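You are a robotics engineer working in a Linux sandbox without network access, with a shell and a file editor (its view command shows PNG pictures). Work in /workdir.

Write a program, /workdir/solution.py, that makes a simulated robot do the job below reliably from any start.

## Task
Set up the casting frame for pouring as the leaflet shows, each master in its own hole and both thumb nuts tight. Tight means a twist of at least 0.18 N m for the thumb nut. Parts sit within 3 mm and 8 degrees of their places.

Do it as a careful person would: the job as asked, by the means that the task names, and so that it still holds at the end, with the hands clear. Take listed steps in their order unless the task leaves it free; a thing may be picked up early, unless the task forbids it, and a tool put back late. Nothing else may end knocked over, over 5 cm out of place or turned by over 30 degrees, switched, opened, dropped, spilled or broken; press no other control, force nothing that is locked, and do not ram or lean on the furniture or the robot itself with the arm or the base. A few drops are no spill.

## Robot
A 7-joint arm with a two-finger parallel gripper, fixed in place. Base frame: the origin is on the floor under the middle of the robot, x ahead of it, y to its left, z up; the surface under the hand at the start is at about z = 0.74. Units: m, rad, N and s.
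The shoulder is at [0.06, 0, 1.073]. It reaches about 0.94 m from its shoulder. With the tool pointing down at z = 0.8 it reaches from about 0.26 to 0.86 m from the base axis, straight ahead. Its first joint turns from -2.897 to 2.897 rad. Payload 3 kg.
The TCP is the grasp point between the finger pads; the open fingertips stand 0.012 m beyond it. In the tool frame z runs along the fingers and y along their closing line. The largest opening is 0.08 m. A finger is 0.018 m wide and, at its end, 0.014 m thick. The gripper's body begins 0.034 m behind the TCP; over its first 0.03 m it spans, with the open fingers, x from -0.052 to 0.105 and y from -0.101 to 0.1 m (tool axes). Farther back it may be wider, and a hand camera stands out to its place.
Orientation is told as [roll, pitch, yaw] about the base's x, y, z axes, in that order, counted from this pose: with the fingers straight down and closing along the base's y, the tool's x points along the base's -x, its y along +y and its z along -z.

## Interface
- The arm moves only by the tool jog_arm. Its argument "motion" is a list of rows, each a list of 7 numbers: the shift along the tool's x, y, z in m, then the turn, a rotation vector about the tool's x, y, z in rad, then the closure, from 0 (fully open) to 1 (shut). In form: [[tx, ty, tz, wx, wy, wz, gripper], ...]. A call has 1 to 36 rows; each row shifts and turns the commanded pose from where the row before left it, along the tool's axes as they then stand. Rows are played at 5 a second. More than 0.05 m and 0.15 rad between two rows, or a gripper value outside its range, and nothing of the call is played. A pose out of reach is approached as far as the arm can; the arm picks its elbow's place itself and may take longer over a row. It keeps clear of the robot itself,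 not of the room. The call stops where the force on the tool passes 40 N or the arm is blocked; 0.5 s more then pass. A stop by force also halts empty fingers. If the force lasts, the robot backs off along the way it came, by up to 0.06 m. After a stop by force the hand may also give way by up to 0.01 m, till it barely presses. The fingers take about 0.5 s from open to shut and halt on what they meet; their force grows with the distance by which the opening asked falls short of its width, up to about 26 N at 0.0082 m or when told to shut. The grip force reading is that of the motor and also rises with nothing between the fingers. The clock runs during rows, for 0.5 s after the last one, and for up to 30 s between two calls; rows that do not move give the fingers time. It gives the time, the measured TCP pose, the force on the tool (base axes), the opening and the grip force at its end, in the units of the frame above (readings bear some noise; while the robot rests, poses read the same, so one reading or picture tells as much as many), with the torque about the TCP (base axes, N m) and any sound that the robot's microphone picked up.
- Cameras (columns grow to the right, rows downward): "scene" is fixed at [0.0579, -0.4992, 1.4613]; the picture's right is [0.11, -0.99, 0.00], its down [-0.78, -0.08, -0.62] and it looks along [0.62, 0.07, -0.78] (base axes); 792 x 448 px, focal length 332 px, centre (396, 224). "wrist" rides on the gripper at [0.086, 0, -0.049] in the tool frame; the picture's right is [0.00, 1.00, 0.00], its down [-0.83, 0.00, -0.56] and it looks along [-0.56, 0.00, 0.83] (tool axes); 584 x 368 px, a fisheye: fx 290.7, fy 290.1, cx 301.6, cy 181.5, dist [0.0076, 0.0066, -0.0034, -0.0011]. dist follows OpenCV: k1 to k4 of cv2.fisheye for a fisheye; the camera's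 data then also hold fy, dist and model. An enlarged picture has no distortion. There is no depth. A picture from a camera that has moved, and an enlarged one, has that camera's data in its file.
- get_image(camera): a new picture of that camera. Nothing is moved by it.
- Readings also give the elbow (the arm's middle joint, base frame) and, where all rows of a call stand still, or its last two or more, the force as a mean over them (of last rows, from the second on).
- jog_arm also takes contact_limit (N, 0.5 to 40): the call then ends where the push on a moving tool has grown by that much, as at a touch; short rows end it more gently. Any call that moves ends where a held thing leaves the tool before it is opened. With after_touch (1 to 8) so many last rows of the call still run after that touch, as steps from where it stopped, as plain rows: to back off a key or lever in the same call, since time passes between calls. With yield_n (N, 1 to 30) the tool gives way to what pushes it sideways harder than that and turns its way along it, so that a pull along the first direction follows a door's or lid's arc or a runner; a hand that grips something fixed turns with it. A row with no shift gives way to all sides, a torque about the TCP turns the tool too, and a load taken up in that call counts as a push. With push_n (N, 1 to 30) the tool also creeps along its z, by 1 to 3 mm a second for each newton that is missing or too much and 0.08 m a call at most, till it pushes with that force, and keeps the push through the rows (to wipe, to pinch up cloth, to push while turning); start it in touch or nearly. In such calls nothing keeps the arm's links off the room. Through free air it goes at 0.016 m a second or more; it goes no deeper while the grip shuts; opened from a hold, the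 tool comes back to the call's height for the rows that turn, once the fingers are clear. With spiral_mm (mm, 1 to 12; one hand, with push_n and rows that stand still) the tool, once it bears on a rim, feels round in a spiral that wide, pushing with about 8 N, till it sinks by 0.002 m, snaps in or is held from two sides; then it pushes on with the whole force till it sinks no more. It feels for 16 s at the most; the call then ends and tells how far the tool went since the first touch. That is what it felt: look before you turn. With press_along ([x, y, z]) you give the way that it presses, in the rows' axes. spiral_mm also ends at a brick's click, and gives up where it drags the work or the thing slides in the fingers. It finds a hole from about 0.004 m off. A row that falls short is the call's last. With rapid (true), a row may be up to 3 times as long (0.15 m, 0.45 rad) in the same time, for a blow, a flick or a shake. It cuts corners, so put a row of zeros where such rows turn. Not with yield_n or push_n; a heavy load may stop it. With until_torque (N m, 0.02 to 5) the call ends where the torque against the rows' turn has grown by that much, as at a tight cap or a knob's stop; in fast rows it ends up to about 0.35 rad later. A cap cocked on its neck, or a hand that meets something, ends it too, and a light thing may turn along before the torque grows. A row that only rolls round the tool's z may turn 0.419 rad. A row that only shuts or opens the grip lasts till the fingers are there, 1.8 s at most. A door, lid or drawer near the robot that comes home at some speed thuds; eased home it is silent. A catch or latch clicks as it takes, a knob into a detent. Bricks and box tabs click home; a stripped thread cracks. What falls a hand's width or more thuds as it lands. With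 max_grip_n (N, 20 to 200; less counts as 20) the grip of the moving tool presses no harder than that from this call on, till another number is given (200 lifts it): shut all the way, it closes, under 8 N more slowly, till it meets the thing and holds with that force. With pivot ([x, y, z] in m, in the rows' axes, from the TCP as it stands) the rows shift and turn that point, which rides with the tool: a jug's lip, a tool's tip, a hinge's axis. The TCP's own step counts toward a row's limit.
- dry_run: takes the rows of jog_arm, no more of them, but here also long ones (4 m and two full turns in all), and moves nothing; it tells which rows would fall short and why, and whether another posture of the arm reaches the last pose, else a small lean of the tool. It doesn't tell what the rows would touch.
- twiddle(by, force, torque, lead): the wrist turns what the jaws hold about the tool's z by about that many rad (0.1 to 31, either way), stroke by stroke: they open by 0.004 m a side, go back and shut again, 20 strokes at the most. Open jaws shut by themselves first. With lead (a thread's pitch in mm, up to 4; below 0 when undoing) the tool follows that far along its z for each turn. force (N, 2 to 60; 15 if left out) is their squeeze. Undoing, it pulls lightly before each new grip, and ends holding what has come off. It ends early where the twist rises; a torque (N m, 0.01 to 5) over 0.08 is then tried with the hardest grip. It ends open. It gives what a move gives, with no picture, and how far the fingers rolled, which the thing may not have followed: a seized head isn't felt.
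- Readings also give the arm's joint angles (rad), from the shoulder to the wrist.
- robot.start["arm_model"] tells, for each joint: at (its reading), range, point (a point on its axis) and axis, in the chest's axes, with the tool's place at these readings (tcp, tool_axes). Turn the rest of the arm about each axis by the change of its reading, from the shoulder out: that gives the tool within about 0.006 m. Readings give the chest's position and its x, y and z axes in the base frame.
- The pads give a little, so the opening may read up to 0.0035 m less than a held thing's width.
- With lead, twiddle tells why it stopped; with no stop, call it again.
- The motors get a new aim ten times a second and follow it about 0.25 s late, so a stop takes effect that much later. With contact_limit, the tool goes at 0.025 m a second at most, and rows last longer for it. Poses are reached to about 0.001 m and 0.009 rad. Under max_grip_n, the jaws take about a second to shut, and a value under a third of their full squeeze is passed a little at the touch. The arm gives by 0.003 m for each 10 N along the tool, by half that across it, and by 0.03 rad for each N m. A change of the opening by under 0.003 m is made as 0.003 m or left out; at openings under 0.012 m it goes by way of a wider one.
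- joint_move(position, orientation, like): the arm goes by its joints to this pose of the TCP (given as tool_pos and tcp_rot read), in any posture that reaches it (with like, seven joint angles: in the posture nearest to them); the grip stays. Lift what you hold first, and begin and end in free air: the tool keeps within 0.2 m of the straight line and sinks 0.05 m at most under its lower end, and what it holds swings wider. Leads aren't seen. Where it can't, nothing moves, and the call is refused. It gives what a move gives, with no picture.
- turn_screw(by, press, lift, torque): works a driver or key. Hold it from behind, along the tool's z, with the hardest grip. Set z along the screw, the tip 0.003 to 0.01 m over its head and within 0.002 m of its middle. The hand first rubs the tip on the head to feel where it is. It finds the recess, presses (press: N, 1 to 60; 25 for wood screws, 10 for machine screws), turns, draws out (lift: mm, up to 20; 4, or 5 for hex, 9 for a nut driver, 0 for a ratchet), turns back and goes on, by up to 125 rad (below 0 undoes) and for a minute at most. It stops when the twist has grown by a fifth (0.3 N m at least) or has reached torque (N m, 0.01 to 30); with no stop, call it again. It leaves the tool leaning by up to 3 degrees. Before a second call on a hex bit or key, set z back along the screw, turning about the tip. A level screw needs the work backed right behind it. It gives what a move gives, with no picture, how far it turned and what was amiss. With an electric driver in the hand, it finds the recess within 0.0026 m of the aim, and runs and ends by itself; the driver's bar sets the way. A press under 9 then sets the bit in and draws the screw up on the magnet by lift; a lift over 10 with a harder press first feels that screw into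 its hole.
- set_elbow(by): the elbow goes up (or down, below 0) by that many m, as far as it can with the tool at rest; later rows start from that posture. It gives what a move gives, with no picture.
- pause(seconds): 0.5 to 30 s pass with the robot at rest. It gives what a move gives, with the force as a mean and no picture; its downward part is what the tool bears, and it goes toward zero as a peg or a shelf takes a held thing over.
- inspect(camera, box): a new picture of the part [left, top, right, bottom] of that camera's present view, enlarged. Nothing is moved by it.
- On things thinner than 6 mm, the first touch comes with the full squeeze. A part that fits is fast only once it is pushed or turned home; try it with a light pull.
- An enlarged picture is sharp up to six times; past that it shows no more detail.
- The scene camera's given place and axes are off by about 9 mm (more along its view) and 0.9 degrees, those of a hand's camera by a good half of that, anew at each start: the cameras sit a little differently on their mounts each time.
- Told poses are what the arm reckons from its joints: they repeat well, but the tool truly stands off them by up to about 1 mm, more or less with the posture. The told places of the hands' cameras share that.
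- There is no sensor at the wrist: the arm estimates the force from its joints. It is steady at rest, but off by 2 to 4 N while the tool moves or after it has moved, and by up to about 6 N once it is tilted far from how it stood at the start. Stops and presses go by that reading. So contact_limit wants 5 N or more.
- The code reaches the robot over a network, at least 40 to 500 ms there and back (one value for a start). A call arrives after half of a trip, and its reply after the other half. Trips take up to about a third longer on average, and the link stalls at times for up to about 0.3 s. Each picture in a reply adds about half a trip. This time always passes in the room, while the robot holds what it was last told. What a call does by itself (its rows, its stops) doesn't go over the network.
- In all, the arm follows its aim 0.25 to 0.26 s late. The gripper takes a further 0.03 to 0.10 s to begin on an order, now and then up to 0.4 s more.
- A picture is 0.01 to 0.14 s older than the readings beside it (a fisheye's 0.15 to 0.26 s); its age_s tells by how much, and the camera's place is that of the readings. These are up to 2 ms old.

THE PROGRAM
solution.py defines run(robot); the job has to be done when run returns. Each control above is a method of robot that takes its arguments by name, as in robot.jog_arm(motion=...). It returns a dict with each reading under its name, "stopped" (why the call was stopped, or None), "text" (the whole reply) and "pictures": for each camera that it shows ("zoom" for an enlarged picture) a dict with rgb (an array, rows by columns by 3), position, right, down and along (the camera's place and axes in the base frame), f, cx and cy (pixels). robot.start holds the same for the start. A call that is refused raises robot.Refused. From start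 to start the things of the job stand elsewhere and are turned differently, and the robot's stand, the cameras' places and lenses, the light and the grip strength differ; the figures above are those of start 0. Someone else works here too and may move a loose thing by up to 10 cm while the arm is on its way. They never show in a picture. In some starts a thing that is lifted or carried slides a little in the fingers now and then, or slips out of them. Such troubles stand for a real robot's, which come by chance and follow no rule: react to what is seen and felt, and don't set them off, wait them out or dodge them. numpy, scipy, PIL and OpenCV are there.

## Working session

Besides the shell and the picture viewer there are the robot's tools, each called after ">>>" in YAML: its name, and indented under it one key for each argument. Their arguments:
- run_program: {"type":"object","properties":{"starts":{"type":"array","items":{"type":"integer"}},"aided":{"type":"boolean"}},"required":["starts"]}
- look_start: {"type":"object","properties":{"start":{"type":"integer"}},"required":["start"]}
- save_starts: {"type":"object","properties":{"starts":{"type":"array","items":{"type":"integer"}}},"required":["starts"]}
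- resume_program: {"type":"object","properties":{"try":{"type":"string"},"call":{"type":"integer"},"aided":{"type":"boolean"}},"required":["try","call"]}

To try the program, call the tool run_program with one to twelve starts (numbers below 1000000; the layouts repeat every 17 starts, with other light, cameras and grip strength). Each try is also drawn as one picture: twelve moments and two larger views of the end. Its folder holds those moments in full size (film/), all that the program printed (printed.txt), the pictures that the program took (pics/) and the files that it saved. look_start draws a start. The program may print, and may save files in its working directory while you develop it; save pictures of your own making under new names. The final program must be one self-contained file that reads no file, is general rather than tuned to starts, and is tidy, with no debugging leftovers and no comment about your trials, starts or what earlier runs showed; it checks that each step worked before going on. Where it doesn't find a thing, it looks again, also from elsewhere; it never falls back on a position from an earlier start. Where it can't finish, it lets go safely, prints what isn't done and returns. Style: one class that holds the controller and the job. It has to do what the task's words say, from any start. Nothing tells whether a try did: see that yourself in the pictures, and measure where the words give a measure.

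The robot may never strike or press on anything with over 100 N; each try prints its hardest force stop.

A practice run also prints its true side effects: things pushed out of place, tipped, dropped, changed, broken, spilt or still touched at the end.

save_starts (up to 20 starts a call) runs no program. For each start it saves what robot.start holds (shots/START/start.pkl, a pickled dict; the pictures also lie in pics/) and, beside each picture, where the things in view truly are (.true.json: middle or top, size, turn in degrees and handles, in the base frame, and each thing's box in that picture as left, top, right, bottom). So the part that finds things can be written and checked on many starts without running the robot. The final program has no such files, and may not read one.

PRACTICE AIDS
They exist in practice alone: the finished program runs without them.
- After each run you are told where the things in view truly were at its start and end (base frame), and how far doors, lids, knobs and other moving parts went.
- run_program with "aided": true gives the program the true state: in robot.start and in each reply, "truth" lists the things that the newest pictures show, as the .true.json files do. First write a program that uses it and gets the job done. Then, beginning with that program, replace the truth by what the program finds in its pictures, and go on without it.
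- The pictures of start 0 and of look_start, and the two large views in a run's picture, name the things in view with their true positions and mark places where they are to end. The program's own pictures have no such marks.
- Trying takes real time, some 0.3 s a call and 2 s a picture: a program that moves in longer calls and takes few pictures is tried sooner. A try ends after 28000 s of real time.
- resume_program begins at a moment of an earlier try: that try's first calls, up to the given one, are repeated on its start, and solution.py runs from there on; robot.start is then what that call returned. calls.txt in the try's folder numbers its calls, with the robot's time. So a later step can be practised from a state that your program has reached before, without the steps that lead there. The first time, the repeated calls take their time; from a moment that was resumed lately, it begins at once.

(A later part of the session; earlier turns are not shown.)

View /workdir/m.png

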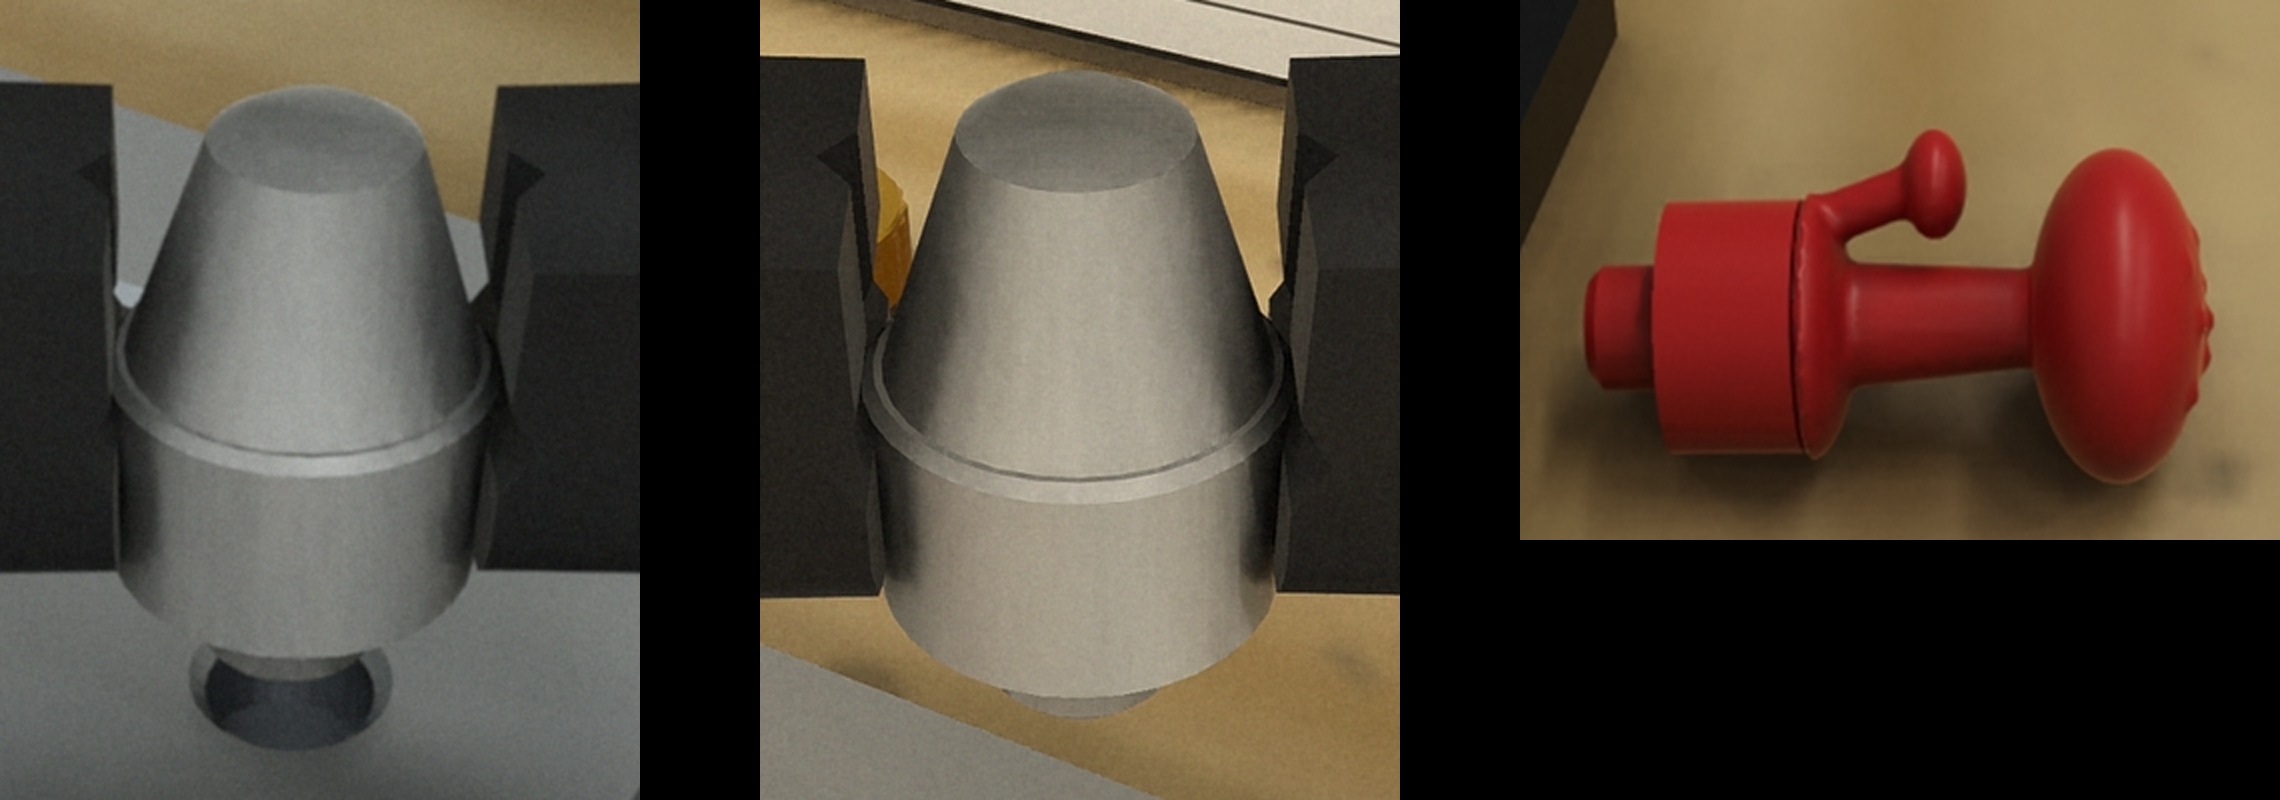

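```bash
cd /workdir && ls && wc -l src/*.py && cat build.sh && cat src/a_head.py src/b_shapes.py
```

```text
__pycache__
build.sh
dev
m.png
m0.png
m1.png
m2.png
m_011_start24.png
m_011_start36.png
pics
runs
shots
solution.py
src
start0
   93 src/a_head.py
  178 src/b_shapes.py
  147 src/c_arm.py
  318 src/d_see.py
  202 src/e_survey.py
  160 src/f_plan.py
  243 src/g_job.py
 1341 total
#!/bin/sh
# ./build.sh final | dev [extra.py]
cd /workdir
if [ "$1" = final ]; then cat src/*.py > solution.py; else cat src/*.py dev/harness.py $2 > solution.py; fi
python3 -m py_compile solution.py && wc -l solution.py
"""Sets up the casting frame: masters, walls, clamp bar and thumb nuts, in the leaflet's order.

Every part is measured by fitting its shape to the wrist camera's pictures: on the table, in the
fingers and at its place. Poses are 4 x 4 matrices in m; the parts' dimensions are given in mm.
"""
from itertools import product
from types import SimpleNamespace

import cv2
import numpy as np
from scipy import ndimage
from scipy.spatial import ConvexHull, cKDTree
from scipy.spatial.transform import Rotation

MM = 1e-3
UP = np.array([0.0, 0.0, 1.0])
SHOULDER = np.array([0.06, 0.0, 0.0])
FINGERS_DOWN = np.diag([-1.0, 1.0, -1.0, 1.0])


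def pose(at=(0, 0, 0), turn=(0, 0, 0)):
    """The pose with this place and rotation vector."""
    matrix = np.eye(4)
    matrix[:3, :3] = Rotation.from_rotvec(np.array(turn, float)).as_matrix()
    matrix[:3, 3] = at
    return matrix


def upright(at, yaw):
    return pose(at, yaw * UP)


def inverse(matrix):
    return np.linalg.inv(matrix)


def carry(matrix, points):
    return np.asarray(points, float) @ matrix[:3, :3].T + matrix[:3, 3]


def shifted(matrix, by):
    return pose(by) @ matrix


def turn_of(matrix):
    return Rotation.from_matrix(matrix[..., :3, :3]).as_rotvec()


def yaw_of(matrix):
    return np.arctan2(matrix[1, 0], matrix[0, 0])


def tilt_of(matrix):
    return np.arccos(np.clip(matrix[2, 2], -1, 1))


def wrap(angle):
    return (angle + np.pi) % (2 * np.pi) - np.pi


def norm(vectors):
    return np.linalg.norm(vectors, axis=-1)


def heading(angle):
    return np.array([np.cos(angle), np.sin(angle), 0.0])


def polar(point):
    """Bearing and distance from the shoulder's upright axis."""
    x, y = point[0] - SHOULDER[0], point[1] - SHOULDER[1]
    return np.arctan2(y, x), np.hypot(x, y)


def to_course(tool):
    """A tool pose as bearing, distance, height, lean (two numbers) and roll, in which paths are drawn."""
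    bearing, distance = polar(tool[:3, 3])
    local = upright((0, 0, 0), -bearing) @ tool @ FINGERS_DOWN
    axis = np.cross(UP, local[:3, 2])
    lean = axis / max(norm(axis), 1e-9) * tilt_of(local)
    roll = yaw_of(pose(turn=-lean) @ local)
    return np.array([bearing, distance, tool[2, 3], lean[0], lean[1], wrap(roll - MID_ROLL) + MID_ROLL])


def from_course(course):
    bearing, distance, height, side, forward, roll = course
    return (upright(SHOULDER + distance * heading(bearing) + height * UP, bearing)
            @ pose(turn=(side, forward, 0)) @ upright((0, 0, 0), roll) @ FINGERS_DOWN)


MID_ROLL = 0.785
CAMERA = pose((0.086, 0, -0.049))
CAMERA[:3, :3] = np.array([[0, -0.8277, -0.5611], [1, 0, 0], [0, -0.5611, 0.8277]]) / np.hypot(0.8277, 0.5611)


def ball(x, y, z, *radii):
    count = 260 if max(radii) > 5 else 70
    height = (np.arange(count) + 0.5) * 2 / count - 1
    around = np.arange(count) * np.pi * (3 - np.sqrt(5))
    unit = np.c_[np.sqrt(1 - height ** 2) * np.cos(around), np.sqrt(1 - height ** 2) * np.sin(around), height]
    return (unit * radii * (1 + 1.5 / count) + [x, y, z]) * MM


def rod(*ends):
    return np.vstack([ball(*ends[:4]), ball(*ends[4:])])


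def drum(*levels, x=0):
    """A round piece through these heights and radii."""
    ring = np.array([heading(angle) for angle in np.arange(40) * np.pi / 20])
    return np.vstack([ring * radius + [x, 0, z] for z, radius in zip(levels[::2], levels[1::2])]) * MM


def block(xs, ys, zs):
    return np.array([(x, y, z) for x in xs for y in ys for z in zs]) * MM


def pair(piece, axis=0):
    return piece, piece * np.where(np.arange(3) == axis, -1, 1)


def skin(pieces, spacing):
    """Points about this far apart on the faces of convex pieces."""
    points = []
    for piece in pieces:
        for a, b, c in piece[ConvexHull(piece).simplices]:
            count = int(max(norm(b - a), norm(c - a), norm(c - b)) / spacing) + 1
            u, v = np.array(np.triu_indices(count + 1))[..., None] / count
            points.append(a + (b - a) * u + (c - a) * (1 - v))
    points = np.vstack(points)
    return points[np.unique(np.round(points / spacing), axis=0, return_index=True)[1]]


def figure(*pieces):
    """A master's origin is the end of its peg, and it faces along -y."""
    return [drum(0, 4, 1, 4.9, 6, 4.9), drum(6, 9.4, 6.6, 10, 16, 10, 16.6, 9.4), *pieces]


def long_wall():
    def length(x0, x1):
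        return np.vstack([block((x0, x1), (-3, 3), (0, 70)), block((x0 + 1, x1 - 1), (-1.5, 1.5), (72,))])
    return [block((-95, 95), (-3, 3), (0, 36)), length(-76.1, 76.1), *pair(length(82.9, 95))]


def short_wall():
    return [block((-61, 61), (-3, 3), (36, 72)), block((-42.1, 42.1), (-3, 3), (0, 72)),
            *pair(block((48.9, 61), (-3, 3), (0, 72)))]


def fingers(opening):
    half = opening / 2 / MM
    pad = block((-9, 9), (half, half + 14), (-6, 12))
    link = np.vstack([block((-9, 9), (half + 6, half + 14), (-6,)), block((-11, 11), (half + 12, half + 26), (-25, -34))])
    return [*pair(pad, 1), *pair(link, 1)]


def kind(colour, pieces, turns, family):
    """A sort of part. `turns` tells in how many turns about its upright axis it looks the same, 0 if in all."""
    corners = np.vstack(pieces)
    corners = corners[ConvexHull(corners).vertices]
    return SimpleNamespace(colour=colour, pieces=pieces, turns=turns, family=family, corners=corners,
                           middle=UP * corners[:, 2].max() / 2, radius=np.ptp(corners, axis=0).max() / 2,
                           sunk=11 * MM if family == "wall" else -1, skin=skin(pieces, 1.5 * MM))


KINDS = {
    "cone": kind("white", figure(drum(16.5, 9, 27.6, 4.9, 28, 4.4)), 0, "master"),
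    "pawn": kind("green", figure(
        ball(0, 0, 51.5, 7.1), ball(0, 0, 43, 7.8, 7.8, 1.5), drum(23, 7.4, 43, 3.0),
        ball(0, 0, 18, 12.5, 12.5, 6)), 0, "master"),
    "mushroom": kind("red", figure(
        ball(0, 0, 41.5, 13.1, 13.1, 6.8), drum(18, 5, 38, 3.5), ball(0, 0, 17.3, 10, 10, 1.9),
        rod(7.3, -3.9, 19.3, 1.9, 9.9, -5.3, 27.5, 1.8), ball(9.5, -5.2, 27.3, 4.1, 4.1, 2.5)), 1, "master"),
    "penguin": kind("blue", figure(
        ball(0, 0, 29.8, 10.2, 9.4, 15.8), ball(0, -0.9, 47.5, 6.8), rod(0, -6.1, 47.5, 2.1, 0, -12.4, 46.5, 0.4),
        *pair(rod(9.1, 0, 39, 2.7, 14.1, 0.7, 25.5, 1.3)), *pair(ball(4.1, -7.8, 17.5, 2.8, 4.5, 1.2)),
        ball(0, 9.6, 18.2, 3.6, 4.2, 1.9)), 1, "master"),
    "owl": kind("purple", figure(
        ball(0, 0, 31.5, 11.8, 10.5, 17.3), ball(0, -0.9, 48, 10.5, 9.1, 8.3), *pair(rod(5.6, 0, 52.2, 3, 9.1, 0, 58.5, 0.7)),
        *pair(ball(10.5, 1.2, 32.5, 2.8, 7, 11.2)), *pair(ball(4.1, -8.5, 18.2, 3.2, 3.9, 1.7)),
        rod(0, -9.1, 47.2, 1.9, 0, -11.6, 44.5, 0.5)), 1, "master"),
    "cat": kind("yellow", figure(
        ball(0, 1.9, 26.6, 9.2, 10.3, 11.1), ball(0, -1.5, 36.6, 6.5, 6.2, 8.1), ball(0, -3.4, 46.6, 6.9, 6.1, 5.8),
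        *pair(rod(3.6, -2.6, 49.3, 2.5, 5.3, -2.6, 54.8, 0.7)), *pair(rod(2.9, -5.5, 34, 2.5, 3, -7.1, 18, 2.6)),
        *pair(ball(6.6, -1.4, 18, 2.8, 7, 2.2)), rod(0, 11.6, 19, 1.5, 9.4, 10, 18.4, 1.8),
        rod(9.4, 10, 18.4, 1.8, 12.2, 0.7, 18.4, 1.8), rod(12.2, 0.7, 18.4, 1.8, 11.1, -7, 18.6, 0.6)), 1, "master"),
    "rabbit": kind("pink", figure(
        ball(0, 2.2, 24.1, 8, 10.2, 9), ball(0, -4.7, 35.1, 5.5, 6.6, 5.1), *pair(ball(2.9, -1.4, 45.1, 1.9, 1.4, 7.8)),
        ball(0, 12.8, 21.2, 2.9), *pair(rod(2.6, -6.3, 27.6, 1.6, 2.3, -7.6, 17.8, 2.1)),
        *pair(ball(5.8, -0.9, 17.9, 2.7, 8.1, 2.3))), 1, "master"),
    "long wall": kind("teal", long_wall(), 2, "wall"),
    "short wall": kind("orange", short_wall(), 2, "wall"),
    "clamp bar": kind("black", [block((-119, 119), (-10, 10), (0, 12))], 2, "bar"),
    "thumb nut": kind("yellow", [drum(0, 9, 4, 9), drum(4, 14.6, 4.6, 15.1, 13.4, 15.1, 14, 14.6)], 0, "nut"),
}

# The leaflet's steps: each part's x, y, z and turn on the plate, whose FRONT label lies towards -y.
STEPS = [
    ("cone", 54, 20, 10, 0), ("mushroom", -18, 20, 10, 0), ("penguin", -54, 20, 10, 0), ("pawn", 18, 20, 10, 0),
    ("cone", -54, -20, 10, 0), ("rabbit", 54, -20, 10, 0), ("owl", -18, -20, 10, 0), ("cat", 18, -20, 10, 0),
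    ("long wall", 0, 45.5, 8, 0), ("long wall", 0, -45.5, 8, 0),
    ("short wall", 79.5, 0, 8, 90), ("short wall", -79.5, 0, 8, 90),
    ("clamp bar", 0, 0, 80, 0),
    ("thumb nut", -109, 0, 92, 0), ("thumb nut", 109, 0, 92, 0),
]
PLATE_TOP, STUD_X, STUD_TOP = 16 * MM, 109 * MM, 107 * MM
PLATE = kind("grey", [block((-122, 122), (-70, 70), (0, 16))], 1, "plate")
STUDS = pair(drum(16, 4, 105, 4, 107, 2.6, x=109))
PLATE_SKIN = np.vstack([PLATE.skin, skin(STUDS, 1.5 * MM)])
LABEL = kind("label", [block((-24, 24), (-66, -54), (15.8, 16))], 1, "label")
LEAFLET = kind("grey", [carry(pose((0, 0, 2 * MM), (-np.pi / 6, 0, 0)), block((-211, 211), (0, 3), (0, 300)))], 1, "leaflet")

# The hand's points with the fingers shut, and the way each moves as they open.
FINGER = np.vstack([block(np.linspace(-wide, wide, 7), np.linspace(inner, outer, 6), (z,)) for z, wide, inner, outer in (
    (12, 9, 0, 14), (6, 9, 0, 14), (0, 9, 0, 14), (-6, 9, 0, 14), (-11, 9.5, 6, 17), (-16, 10, 8, 20), (-21, 10.5, 10, 23),
    (-25, 11, 12, 26), (-30, 11, 12, 26))])
BODY = np.vstack([
    block(np.linspace(-24, 24, 10), np.linspace(-104, 104, 41), (-34,)),
    block((-24, 24), np.linspace(-104, 104, 41), (-42, -50)),
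    block((-32, 32), np.linspace(-104, 104, 31), (-60, -75, -97)),
    block(np.linspace(-52, -28, 5), np.linspace(-20, 20, 7), (-46, -65, -83)),
    block(np.linspace(32, 85, 9), (-12, 0, 12), (-75,)),
    *[block((x,), np.linspace(-12, 12, 5), (z,)) for x, z in ((79, -66), (89, -60), (99, -53), (106, -63), (112, -74))],
    drum(-115, 46, -150, 60, -200, 60)])
HAND = np.vstack([*pair(FINGER, 1), BODY])
HAND_TRAVEL = np.outer(np.repeat([0.5, -0.5, 0], [len(FINGER), len(FINGER), len(BODY)]), [0, 1, 0])

# The survey's map of the table.
CELL = 4 * MM
GRID = np.stack(np.meshgrid(np.arange(-0.5, 1.1, CELL), np.arange(-1.05, 1.05, CELL), [0]), -1)[:, :, 0]


def plate_edges():
    """Points on the edges of the plate's top faces, with the directions that lead off those faces."""
    marks = []

    def rectangle(x0, x1, y0, y1, sign=1):
        for side, x, y in (-sign, x0, y0), (sign, x1, y1):
            marks.extend((u, y, 0, side) for u in np.linspace(x0 + 3, x1 - 3, int(x1 - x0) // 6))
            marks.extend((x, v, side, 0) for v in np.linspace(y0 + 3, y1 - 3, int(y1 - y0) // 5))

    for xs in (-121, -83.5), (-75.5, 75.5), (83.5, 121):
        for ys in (-69, -49.5), (-41.5, 41.5), (49.5, 69):
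            rectangle(*xs, *ys)
    rectangle(-24, 24, -66, -54, -1)
    for _, x, y, _, _ in STEPS[:8]:
        marks.extend((x + 6.1 * u, y + 6.1 * v, -u, -v) for u, v, _ in map(heading, np.arange(16) * np.pi / 8))
    marks = np.array(marks)
    return np.c_[marks[:, :2] * MM, np.full(len(marks), PLATE_TOP)], np.c_[marks[:, 2:], np.zeros(len(marks))]


PLATE_EDGES, PLATE_EDGE_NORMALS = plate_edges()

# Ranges of hue (degrees), saturation, and brightness as a share of the table's.
COLOURS = {
    "wood": (25, 50, 0.22, 0.6, 0.15, 9), "yellow": (28, 60, 0.66, 1, 0.2, 9), "orange": (8, 26, 0.62, 1, 0.15, 9),
    "red": (348, 367, 0.6, 1, 0.15, 9), "pink": (320, 358, 0.28, 0.62, 0.3, 9), "purple": (248, 305, 0.28, 1, 0.1, 9),
    "blue": (208, 242, 0.36, 1, 0.12, 9), "teal": (162, 198, 0.42, 1, 0.1, 9), "green": (75, 145, 0.33, 1, 0.1, 9),
    "grey": (0, 360, 0, 0.22, 0.35, 9), "white": (0, 360, 0, 0.26, 0.8, 9), "black": (0, 360, 0, 0.6, 0, 0.33),
    "label": (340, 375, 0.22, 1, 0.3, 9),
}
WOOD_RATIOS = np.array([1.145, 1.0, 0.712])

SURVEY_RINGS = (0.5, 0.22), (0.66, 0.1)
PITCHES = 0, -12, 12, -24, 24, -35, 35, -45, 45, -57, 57, -70, 70, -90, 90, -115, 115, -135, 135
GRIP, RELEASE, TIGHT = 26, 7 * MM, 0.35

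# How far over its seat a part first meets the frame, how far over it it may be let go, and the push (N) it may get.
INSERTIONS = {"master": (6 * MM, 2.5 * MM, 7), "long wall": (8 * MM, 3 * MM, 10), "short wall": (72 * MM, 3 * MM, 10),
              "clamp bar": (27 * MM, 4 * MM, 10), "thumb nut": (15 * MM, 11 * MM, 6)}
ASIDE = np.array([(0, 0), (0, 0), (0.7, 0), (-0.7, 0), (0, 0.7), (0, -0.7), (1, 1), (-1, -1), (1, -1), (-1, 1)]) * MM
```

```bash
cd /workdir && cat src/c_arm.py src/d_see.py
```

```text
class Setback(Exception):
    """A move or a check went wrong, and the part has to be taken up anew."""


class Unfinished(Exception):
    """The job can't go on."""


class FrameSetter:
    """The controller and the job."""

    def __init__(self, robot):
        self.robot = robot
        self.reading = robot.start
        self.closure = 0.0
        self.offset = np.zeros(6)
        self.mount = np.eye(4)
        self.gains = np.ones(3, np.float32)
        self.table = 0.74
        self.plate = self.leaflet = self.bare = self.raised = None
        self.parts = [SimpleNamespace(name=name, kind=KINDS[name], pose=None, done=False, tight=False,
                                      place=upright(np.array(at) * MM, np.radians(turn))) for name, *at, turn in STEPS]
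        self.held = self.in_hand = None
        self.known_grasps = {}
        self.lens = self.make_view(robot.start["pictures"]["wrist"])

    # ---- The arm

    def told_pose(self):
        turn = Rotation.from_euler("xyz", self.reading["tcp_rot"]).as_rotvec()
        return pose(self.reading["tool_pos"], turn) @ FINGERS_DOWN

    def tool(self):
        """The tool's pose in the frame in which the wrist camera's place is told."""
        tool = self.told_pose()
        tool[:3, :3] = pose(turn=self.offset[3:])[:3, :3] @ tool[:3, :3]
        return shifted(tool, self.offset[:3])

    def jog(self, path, step=0.045, rest=0, **options):
        """Goes through these poses in straight lines. Tells why it was stopped, or None."""
        rows, here = [], self.tool()
        for goal in path:
            move = inverse(here) @ goal
            shift, turn = move[:3, 3], turn_of(move)
            count = int(max(1, np.ceil(norm(shift) / step), np.ceil(norm(turn) / min(0.14, 12 * step))))
            for row in range(count):
                along = pose(turn=turn * row / count)[:3, :3].T @ shift / count
                rows.append([*map(float, along), *map(float, turn / count), self.closure])
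            here = goal
        rows += [[0.0] * 6 + [self.closure]] * rest
        for first in range(0, len(rows), 36):
            self.reading = self.robot.jog_arm(motion=rows[first:first + 36], **options)
            if self.reading["stopped"]:
                break
        return self.reading["stopped"]

    def set_opening(self, opening, **options):
        self.closure = float(np.clip(1 - opening / 0.08, 0, 1))
        self.jog([], rest=1, **options)

    def chain(self, angles):
        """Tool places and axes, and the joints' axes and points, for rows of joint angles."""
        model = self.robot.start["arm_model"]
        axes, origin = np.tile(np.eye(3), (len(angles), 1, 1)), np.tile(self.robot.start["chest position"], (len(angles), 1))
        joint_axes, joint_points = [], []
        for joint, (axis, point, at) in enumerate(zip(model["axis"], np.array(model["point"]), model["at"])):
            axis = np.array(axis) / norm(axis)
            joint_axes.append(axes @ axis)
            joint_points.append(axes @ point + origin)
            axes = axes @ Rotation.from_rotvec(np.outer(angles[:, joint] - at, axis)).as_matrix()
            origin = joint_points[-1] - axes @ point
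        return (axes @ np.array(model["tcp"]) + origin, axes @ np.array(model["tool_axes"]).T,
                np.stack(joint_axes, 1), np.stack(joint_points, 1))

    def postures(self, tools):
        """Joint angles for these tool poses, and which of the poses are within easy reach."""
        tools = np.array(tools)
        limits = np.array(self.robot.start["arm_model"]["range"]) + [0.15, -0.15]
        limits[3, 0] = 0.68
        usual = np.array([[course[0], 0.4, 0, 1.9, 0, 0.8, -course[5]] for course in map(to_course, tools)])
        angles = np.clip(usual, *limits.T)
        free = np.ones(angles.shape)
        for _ in range(40):
            place, axes, joint_axes, joint_points = self.chain(angles)
            error = np.c_[tools[:, :3, 3] - place, 0.3 * turn_of(tools[:, :3, :3] @ axes.transpose(0, 2, 1))]
            rates = np.concatenate([np.cross(joint_axes, place[:, None] - joint_points), 0.3 * joint_axes], 2)
            rates *= free[..., None]
            step = (rates @ np.linalg.solve(rates.transpose(0, 2, 1) @ rates + 2e-4 * np.eye(6), error[..., None]))[..., 0]
            wanted = angles + step / np.maximum(1, np.abs(step).max(1, keepdims=True) / 0.3)
            angles = np.clip(wanted, *limits.T)
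            free = np.where(angles == wanted, 1.0, 0.3)
        return angles, (norm(error) < 0.7 * MM) & (np.abs(angles[:, 2]) < 0.7)

    # ---- Pictures

    def make_view(self, picture):
        told = pose(picture["position"])
        left, _, right = np.linalg.svd(np.array([picture["right"], picture["down"], picture["along"]]).T)
        told[:3, :3] = left @ right
        return SimpleNamespace(rgb=picture["rgb"], told=told, tool=told @ inverse(CAMERA), opening=self.reading["width"],
                               focal=np.array([picture["f"], picture.get("fy", picture["f"])]), dist=picture.get("dist"),
                               centre=np.array([picture["cx"], picture["cy"]]), maps={})

    def snap(self, point=None, radius=None):
        """A wrist picture: the whole of it, or enlarged to this radius around a point."""
        if point is None:
            view = self.make_view(self.robot.get_image(camera="wrist")["pictures"]["wrist"])
        else:
            self.lens.told = self.tool() @ CAMERA
            size = np.array(self.lens.rgb.shape[1::-1])
            half = np.clip(self.lens.focal[0] * np.arctan(radius / norm(point - self.lens.told[:3, 3])), 48, 165)
            middle = np.clip(self.project(self.lens, point), half, size - half)
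            box = [int(edge) for edge in (*(middle - half), *(middle + half))]
            view = self.make_view(self.robot.inspect(camera="wrist", box=box)["pictures"]["zoom"])
        told = self.told_pose()
        seen = np.r_[view.tool[:3, 3] - told[:3, 3], turn_of(view.tool @ inverse(told))]
        self.offset += 0.4 * (seen - self.offset)
        return view

    def camera(self, view):
        return view.told @ self.mount

    def project(self, view, points):
        camera = self.camera(view)
        local = (np.asarray(points) - camera[:3, 3]) @ camera[:3, :3]
        if view.dist is None:
            return view.centre + view.focal * local[..., :2] / np.maximum(local[..., 2:], 1e-3)
        radius = norm(local[..., :2])[..., None] + 1e-12
        angle = np.arctan2(radius, local[..., 2:])
        bent = angle * np.polyval([*view.dist[::-1], 1], np.minimum(angle, 1.4) ** 2)
        return view.centre + view.focal * local[..., :2] * bent / radius

    def rays(self, view, pixels):
        flat = (np.asarray(pixels, float) - view.centre) / view.focal
        if view.dist is not None:
            bent = angle = norm(flat)[..., None] + 1e-12
            for _ in range(5):
                angle = bent / np.polyval([*view.dist[::-1], 1], angle ** 2)
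            flat = flat * np.tan(np.minimum(angle, 1.5)) / bent
        local = np.concatenate([flat, np.ones_like(flat[..., :1])], -1)
        return local / norm(local)[..., None] @ self.camera(view)[:3, :3].T

    def on_level(self, view, pixels, height):
        origin, rays = self.camera(view)[:3, 3], self.rays(view, pixels)
        return origin + rays * (height - origin[2]) / np.minimum(rays[..., 2:], -1e-3)

    def balance(self, views):
        """Takes the camera's colour cast from the table's wood."""
        colours = np.vstack([view.rgb[::4, ::4].reshape(-1, 3) for view in views]) + 1.0
        ratios = colours / colours[:, 1:2]
        wood = (np.abs(np.log(ratios / WOOD_RATIOS)) < [0.15, 1, 0.2]).all(1) & (colours[:, 1] > 40)
        if wood.any():
            self.gains = (WOOD_RATIOS / np.median(ratios[wood], 0)).astype(np.float32)

    def smooth(self, view):
        if "smooth" not in view.maps:
            view.maps["smooth"] = cv2.GaussianBlur(view.rgb.astype(np.float32), (0, 0), 0.8) * self.gains
        return view.maps["smooth"]

    def colour(self, view, name):
        """1 where the picture has this colour, else 0."""
        if "tones" not in view.maps:
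            hue, saturation, value = cv2.split(cv2.cvtColor(self.smooth(view), cv2.COLOR_RGB2HSV))
            wood = (hue > 28) & (hue < 46) & (saturation > 0.28) & (saturation < 0.55)
            view.maps["tones"] = hue, saturation, value / (np.median(value[wood]) if wood.mean() > 0.03 else 150)
        if name not in view.maps:
            hue, saturation, value = view.maps["tones"]
            first, last, dull, rich, dark, bright = COLOURS[name]
            view.maps[name] = (((hue - first) % 360 <= last - first) & (saturation >= dull) & (saturation <= rich)
                               & (value >= dark) & (value <= bright)).astype(np.uint8)
        return view.maps[name]

    @staticmethod
    def read(image, pixels):
        pixels = np.asarray(pixels, np.float32)
        return cv2.remap(image, pixels[..., 0], pixels[..., 1], cv2.INTER_LINEAR, borderMode=cv2.BORDER_REPLICATE)

    @staticmethod
    def look_up(image, pixels, beyond):
        column, row = np.moveaxis(np.round(np.clip(pixels, -9, 9999)).astype(int), -1, 0)
        inside = (column >= 0) & (row >= 0) & (column < image.shape[1]) & (row < image.shape[0])
        return np.where(inside, image[row * inside, column * inside], beyond)

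    def metres_per_pixel(self, view, points):
        return norm(points - self.camera(view)[:3, 3]) / view.focal[0]

    def outline(self, view, pieces, placed):
        """A shape's silhouette, with points on its rim (in the shape's frame), their pixels and outward normals."""
        mask = np.zeros(view.rgb.shape[:2], np.uint8)
        to_camera = inverse(self.camera(view)) @ placed
        rims = [(np.zeros((0, 3)), np.zeros((0, 2)), np.zeros((0, 2)))]
        for piece in pieces:
            local = carry(to_camera, piece)
            if local[:, 2].min() < 0.01:
                continue
            flat = (local[:, :2] / local[:, 2:] * view.focal).astype(np.float32)
            loop = cv2.convexHull(flat, returnPoints=False)[:, 0]
            loop = np.r_[loop, loop[0]]
            run = np.r_[0, np.cumsum(norm(np.diff(flat[loop], axis=0)))]
            stops = np.linspace(0, run[-1], int(np.clip(run[-1] / 3, 12, 500)), endpoint=False)
            points = np.stack([np.interp(np.r_[stops, run[:-1]], run, column) for column in piece[loop].T], 1)
            pixels = np.clip(self.project(view, carry(placed, points)), -3000, 3000)
            cv2.fillPoly(mask, [np.round(pixels[np.argsort(np.r_[stops, run[:-1]])] * 16).astype(np.int32)], 1, shift=4)
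            points, pixels = points[:len(stops)], pixels[:len(stops)]
            along = np.roll(pixels, -1, 0) - np.roll(pixels, 1, 0)
            rims.append((points, pixels, along[:, ::-1] * [1, -1] / (norm(along)[:, None] + 1e-9)))
        points, pixels, normals = map(np.vstack, zip(*rims))
        outer = self.look_up(mask, pixels + 2 * normals, 1) == 0
        return mask, points[outer], pixels[outer], normals[outer]

    def hand_cover(self, view):
        if "hand" not in view.maps:
            mask = self.outline(view, [*fingers(view.opening), block((-24, 24), (-104, 104), (-50, -34))], view.tool)[0]
            mask = cv2.dilate(mask, np.ones((int(view.focal[0] / 45) | 1,) * 2))
            if view.dist is not None:
                rows, columns = np.indices(mask.shape)
                mask[np.hypot(columns - view.centre[0], rows - view.centre[1]) > 0.98 * view.focal[0]] = 1
            view.maps["hand"] = mask
        return view.maps["hand"]

    def cover(self, view, behind, subject=None):
        """The pixels in which the hand, or something known that stands before this point, is in the way."""
        mask, eye = self.hand_cover(view).copy(), self.camera(view)[:3, 3]
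        things = [(part.kind.pieces, part.pose, part.kind.corners) for part in self.parts
                  if part is not subject and part.pose is not None]
        if self.plate is not None:
            things += [([stud], self.plate, stud) for stud in STUDS]
        for pieces, placed, corners in things:
            if behind is None or norm(carry(placed, corners.mean(0)) - eye) < norm(behind - eye):
                mask |= cv2.dilate(self.outline(view, pieces, placed)[0], np.ones((5, 5)))
        return mask

    # ---- Fitting shapes to pictures

    @staticmethod
    def peak_offset(strength, index):
        rows = np.arange(len(index))
        index = np.clip(index, 1, strength.shape[1] - 2)
        before, at, after = (strength[rows, index + step] for step in (-1, 0, 1))
        return index + np.clip(0.5 * (after - before) / np.maximum(2 * at - before - after, 1e-6), -1, 1)

    def match_rim(self, view, shape, placed, hidden, reach, by_colour):
        """Pairs the points on a part's rim with the picture's nearest edges, of its colour or of any kind."""
        _, points, pixels, normals = self.outline(view, shape.pieces, placed)
        clear = (self.look_up(hidden, pixels + 3 * normals, 1) | self.look_up(hidden, pixels - 3 * normals, 1)) == 0
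        clear &= points[:, 2] > shape.sunk
        points, pixels, normals = points[clear], pixels[clear], normals[clear]
        if len(points) < 5:
            return None
        scale = self.metres_per_pixel(view, carry(placed, points))
        span = max(reach / np.median(scale), 2.5)
        steps = np.linspace(-span - 2, span + 2, 31)
        line = pixels[:, None] + steps[:, None] * normals[:, None]
        if by_colour:
            profile = self.read(self.colour(view, shape.colour).astype(np.float32), line)
            strength, least = -ndimage.gaussian_filter1d(profile, 2, axis=1, order=1, mode="nearest"), 0.08
        else:
            strength, least = norm(np.gradient(self.read(self.smooth(view), line), steps, axis=1)), 3.0
        index = (strength * np.exp(-0.5 * (steps / span) ** 2)).argmax(1)
        found = (strength[np.arange(len(index)), index] > least) & (index > 0) & (index < 30)
        offsets = steps[0] + self.peak_offset(strength, index) * (steps[1] - steps[0])
        return SimpleNamespace(view=view, points=points[found], normals=normals[found], scale=scale[found], tried=len(points),
                               edges=(pixels + offsets[:, None] * normals)[found])

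    def misfit(self, matches, placed):
        return np.concatenate([((self.project(match.view, carry(placed, match.points)) - match.edges) * match.normals).sum(1)
                               * match.scale for match in matches])

    def solve(self, matches, model, values, spreads, reach):
        """Moves the values that `model` turns into a pose so that the matches fit, as far as their spreads allow."""
        if not matches:
            return values
        noise = np.concatenate([0.12 * MM + 0.25 * match.scale for match in matches])
        share = np.concatenate([np.full(len(match.points), 20 / max(match.tried, 60)) for match in matches])
        for _ in range(3):
            misfit = self.misfit(matches, model(values))
            slopes = np.stack([self.misfit(matches, model(values + 1e-5 * unit)) - misfit for unit in np.eye(len(values))], 1) / 1e-5
            weights = share / noise ** 2 / (1 + (misfit / (noise + 0.3 * reach)) ** 2) ** 2
            values = values - np.linalg.solve(slopes.T @ (slopes * weights[:, None]) + np.diag(spreads ** -2.0),
                                              slopes.T @ (weights * misfit) + values / spreads ** 2)
        return values

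    def agreement(self, matches, placed):
        """The share of the visible edge that the pictures confirm."""
        if not matches:
            return 0.0
        tolerance = np.concatenate([0.3 * MM + 0.5 * match.scale for match in matches])
        return np.exp(-0.5 * (self.misfit(matches, placed) / tolerance) ** 2).sum() / sum(match.tried for match in matches)

    def fit(self, shape, views, covers, start, spreads, frame=None, coarse=(10, 5, 2.5)):
        """Refines a part's pose. The spreads (mm, degrees) tell how far it may be off along and about the frame's axes."""
        frame = pose(start[:3, 3]) if frame is None else frame
        spreads = np.r_[np.array(spreads[:3]) * MM, np.radians(spreads[3:])]

        def model(values):
            return frame @ pose(values[:3], values[3:]) @ inverse(frame) @ start

        values = np.zeros(6)
        for reach, by_colour in [(reach * MM, True) for reach in coarse] + [(1.5 * MM, False), (0.7 * MM, False), (0.7 * MM, False)]:
            matches = [self.match_rim(view, shape, model(values), hidden, reach, by_colour) for view, hidden in zip(views, covers)]
            matches = [match for match in matches if match]
            values = self.solve(matches, model, values, spreads, reach)
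        placed = model(values)
        return placed, self.agreement(matches, placed) * min(1, self.filling(shape, views, covers, placed) / 0.7)

    def filling(self, shape, views, covers, placed):
        """The share of a part's visible silhouette that has its colour."""
        coloured = visible = 0
        for view, hidden in zip(views, covers):
            inside = self.outline(view, shape.pieces, placed)[0] > hidden
            coloured += self.colour(view, "grey" if shape.colour == "white" else shape.colour)[inside].sum()
            visible += inside.sum()
        return coloured / max(visible, 1)

    def guess_poses(self, shape, views, covers, point):
        """Poses in which a part would touch the planes that graze the patches of its colour around this point."""
        normals, levels = [], []
        for view, hidden in zip(views, covers):
            patch = cv2.morphologyEx(self.colour(view, shape.colour) & ~hidden, cv2.MORPH_OPEN, np.ones((2, 2)))
            labels = cv2.connectedComponents(patch)[1]
            rows, columns = np.nonzero(labels)
            away = norm(np.c_[columns, rows] - self.project(view, point)) * self.metres_per_pixel(view, point)
            near = labels[rows, columns][away < shape.radius]
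            if len(near) < 20:
                continue
            pixels = np.c_[columns, rows][(labels[rows, columns] == np.bincount(near).argmax()) & (away < 2.2 * shape.radius)]
            for way in map(heading, np.arange(20) * np.pi / 10):
                extreme = pixels[(pixels @ way[:2]).argmax()]
                if not self.look_up(hidden, extreme + 3 * way[:2], 1):
                    normal = np.cross(*self.rays(view, [extreme, extreme + [way[1], -way[0]]]))
                    normals.append(normal / norm(normal))
                    levels.append(normals[-1] @ self.camera(view)[:3, 3])
        if len(normals) < 20:
            return []
        normals = np.array(normals)
        turns = self.attitudes(shape)
        room = levels - (np.einsum("hij,ki->hkj", turns, normals) @ shape.corners[::len(shape.corners) // 250 + 1].T).max(2)
        weights = np.ones(room.shape)
        for _ in range(4):
            places = np.linalg.solve(np.einsum("hk,ki,kj->hij", weights, normals, normals) + 1e-6 * np.eye(3),
                                     ((weights * room) @ normals)[..., None])[..., 0]
            errors = np.abs(places @ normals.T - room)
            weights = 1 / (1 + errors / MM)
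        guesses = []
        for best in np.argsort(np.minimum(errors, 4 * MM).mean(1))[:150]:
            guess = pose(places[best], turn_of(turns[best]))
            if len(guesses) < 5 and all(self.turn_between(shape, guess, other) > 0.6 for other in guesses):
                guesses.append(guess)
        return guesses

    @staticmethod
    def attitudes(shape):
        spins = np.arange(0, 360 // shape.turns, 20) if shape.turns else [0]
        angles = [(way, tilt, spin) for tilt in (0, 35, 60, 80, 100, 180) for spin in spins
                  for way in (np.arange(0, 360, 20) if tilt % 180 else (0, 10))]
        return Rotation.from_euler("ZXZ", angles, degrees=True).as_matrix()

    @staticmethod
    def nearest_twin(shape, wanted, actual):
        """Of the poses that look the same as the wanted one, the one that is turned most like the actual one."""
        between = inverse(wanted) @ actual
        spin = np.arctan2(between[1, 0] - between[0, 1], between[0, 0] + between[1, 1])
        if shape.turns:
            spin = np.round(spin * shape.turns / (2 * np.pi)) * 2 * np.pi / shape.turns
        return wanted @ upright((0, 0, 0), spin)

    def turn_between(self, shape, one, other):
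        return norm(turn_of(inverse(self.nearest_twin(shape, one, other)) @ other))

    def fit_anew(self, shape, views, point, subject=None, remembered=None):
        """The pose that suits the pictures best, however the part stands or lies, and how well it suits them."""
        covers = [self.cover(view, point, subject) for view in views]
        starts = [] if remembered is None else [remembered]
        if shape.family in ("master", "nut"):
            starts += [pose((*point[:2], self.table)), *self.guess_poses(shape, views, covers, point)]
        placed, score = max((self.fit(shape, views, covers, start, (9, 9, 9, 9, 9, 20)) for start in starts), key=lambda fit: fit[1])
        if shape.turns == 1:
            spun = [self.fit(shape, views, covers, placed @ upright((0, 0, 0), spin), (9, 9, 9, 9, 9, 20), coarse=(4, 3))
                    for spin in np.arange(1, 8) * np.pi / 4]
            placed, score = max([(placed, score), *spun], key=lambda fit: fit[1])
        if tilt_of(placed) < 0.06 and abs(placed[2, 3] - self.table) < 2 * MM:
            standing = upright((*carry(placed, shape.middle)[:2], self.table), yaw_of(placed))
            placed, score = self.fit(shape, views, covers, standing, (9, 9, 0.1, 0.1, 0.1, 20), coarse=())
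        return placed, score

    # ---- The plate

    def search_plate(self, view, hidden, plate):
        """The plate's pose within 2 cm and 4 degrees of this one that lays its edges on the picture's."""
        across, down = np.meshgrid(np.arange(-145, 146), np.arange(-93, 94))
        level = np.stack([across * MM, down * MM, np.full(across.shape, PLATE_TOP)], -1)
        pixels = self.project(view, carry(plate, level))
        image, clear = self.read(self.smooth(view), pixels), self.look_up(hidden, pixels, 1) == 0
        slopes = [ndimage.gaussian_filter(np.minimum(norm(np.gradient(image, axis=axis)), 15) * clear, 0.8) for axis in (1, 0)]
        slopes = [(slope - ndimage.uniform_filter(slope, 15)).astype(np.float32) for slope in slopes]
        best = (-np.inf, plate)
        for yaw in np.radians(np.arange(-4, 4.1, 0.8)):
            columns, rows = np.round(carry(upright((0, 0, 0), yaw), PLATE_EDGES)[:, :2].T / MM + [[127], [78]]).astype(int)
            total = 0
            for axis, slope in enumerate(slopes):
                template = np.zeros((157, 255), np.float32)
                template[rows, columns] = PLATE_EDGE_NORMALS[:, axis] ** 2
                total = total + cv2.matchTemplate(slope, template, cv2.TM_CCORR)
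            _, score, _, (column, row) = cv2.minMaxLoc(total)
            if score > best[0]:
                best = score, plate @ upright(((column - 18) * MM, (row - 15) * MM, 0), yaw)
        return best[1]

    def match_plate(self, view, hidden, plate, reach):
        """Pairs the plate's edge points with the first edge that is met on the way off the flat top."""
        steps = np.linspace(-reach - 0.4 * MM, reach + 0.4 * MM, 33)
        sideways = np.cross(PLATE_EDGE_NORMALS, UP)
        lines = PLATE_EDGES[:, None] + steps[:, None] * PLATE_EDGE_NORMALS[:, None]
        pixels = self.project(view, carry(plate, lines))
        along = self.project(view, carry(plate, PLATE_EDGES + 0.5 * MM * sideways)) - pixels[:, 16]
        profile = sum(self.read(self.smooth(view), pixels + side * along[:, None]) for side in (-2, -1, 0, 1, 2)) / 5
        strength = norm(np.gradient(profile, axis=1)) / (norm(pixels[:, 17] - pixels[:, 16])[:, None] + 1e-6)
        peaks = ((strength[:, 1:-1] >= strength[:, :-2]) & (strength[:, 1:-1] > strength[:, 2:])
                 & (strength[:, 1:-1] > np.maximum(3.5, 0.4 * strength.max(1, keepdims=True))))
        offsets = steps[0] + self.peak_offset(strength, peaks.argmax(1) + 1) * (steps[1] - steps[0])
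        edges = self.project(view, carry(plate, PLATE_EDGES + offsets[:, None] * PLATE_EDGE_NORMALS))
        clear = (self.look_up(hidden, pixels[:, ::8], 1) == 0).all(1)
        found = clear & peaks.any(1)
        return SimpleNamespace(view=view, points=PLATE_EDGES[found], edges=edges[found], tried=max(clear.sum(), 40),
                               normals=(along[:, ::-1] * [1, -1] / (norm(along)[:, None] + 1e-9))[found],
                               scale=self.metres_per_pixel(view, carry(plate, PLATE_EDGES[found])))

    def fit_plate(self, views, start, spreads=(9, 9, 0.15, 0.02, 0.02, 5)):
        """The plate's pose in these pictures, how well it suits them, and the matches."""
        covers = [self.cover(view, None) for view in views]
        start = self.search_plate(views[0], covers[0], start)
        spreads = np.r_[np.array(spreads[:3]) * MM, np.radians(spreads[3:])]
        values = np.zeros(6)
        for reach in 1.8 * MM, 1.2 * MM, 0.9 * MM:
            matches = [self.match_plate(view, hidden, start @ pose(values[:3], values[3:]), reach) for view, hidden in zip(views, covers)]
            values = self.solve(matches, lambda moved: start @ pose(moved[:3], moved[3:]), values, spreads, 0.5 * reach)
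        plate = start @ pose(values[:3], values[3:])
        return plate, self.agreement(matches, plate) * min(1, self.filling(PLATE, views, covers, plate) / 0.7), matches

    def calibrate(self, views):
        """Finds how the wrist camera really sits, from pictures of the plate taken from several sides."""
        fits = [self.fit_plate([view], self.plate, (9, 9, 9, 1.5, 1.5, 5)) for view in views]
        matches = [fit[2][0] for fit in fits if fit[1] > 0.3]
        if len(matches) < 3:
            return False
        start, values = self.plate, np.zeros(12)
        spreads = np.r_[20 * MM, 20 * MM, 4 * MM, 1e-3, 1e-3, 0.1, [8 * MM] * 3, [0.015] * 3]

        def model(values):
            self.mount = pose(values[6:9], values[9:])
            return start @ pose(values[:3], values[3:6])

        for reach in 40 * MM, 10 * MM, 2 * MM:
            values = self.solve(matches, model, values, spreads, reach)
        for reach in 1.5 * MM, 1.0 * MM, 0.9 * MM:
            self.plate = model(values)
            for view in views:
                view.maps.pop("hand", None)
            matches = [self.match_plate(view, self.cover(view, None), self.plate, reach) for view in views]
            values = self.solve(matches, model, values, spreads, 0.5 * reach)
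        self.plate = model(values)
        self.table = self.plate[2, 3]
        return self.agreement(matches, self.plate) > 0.35
```

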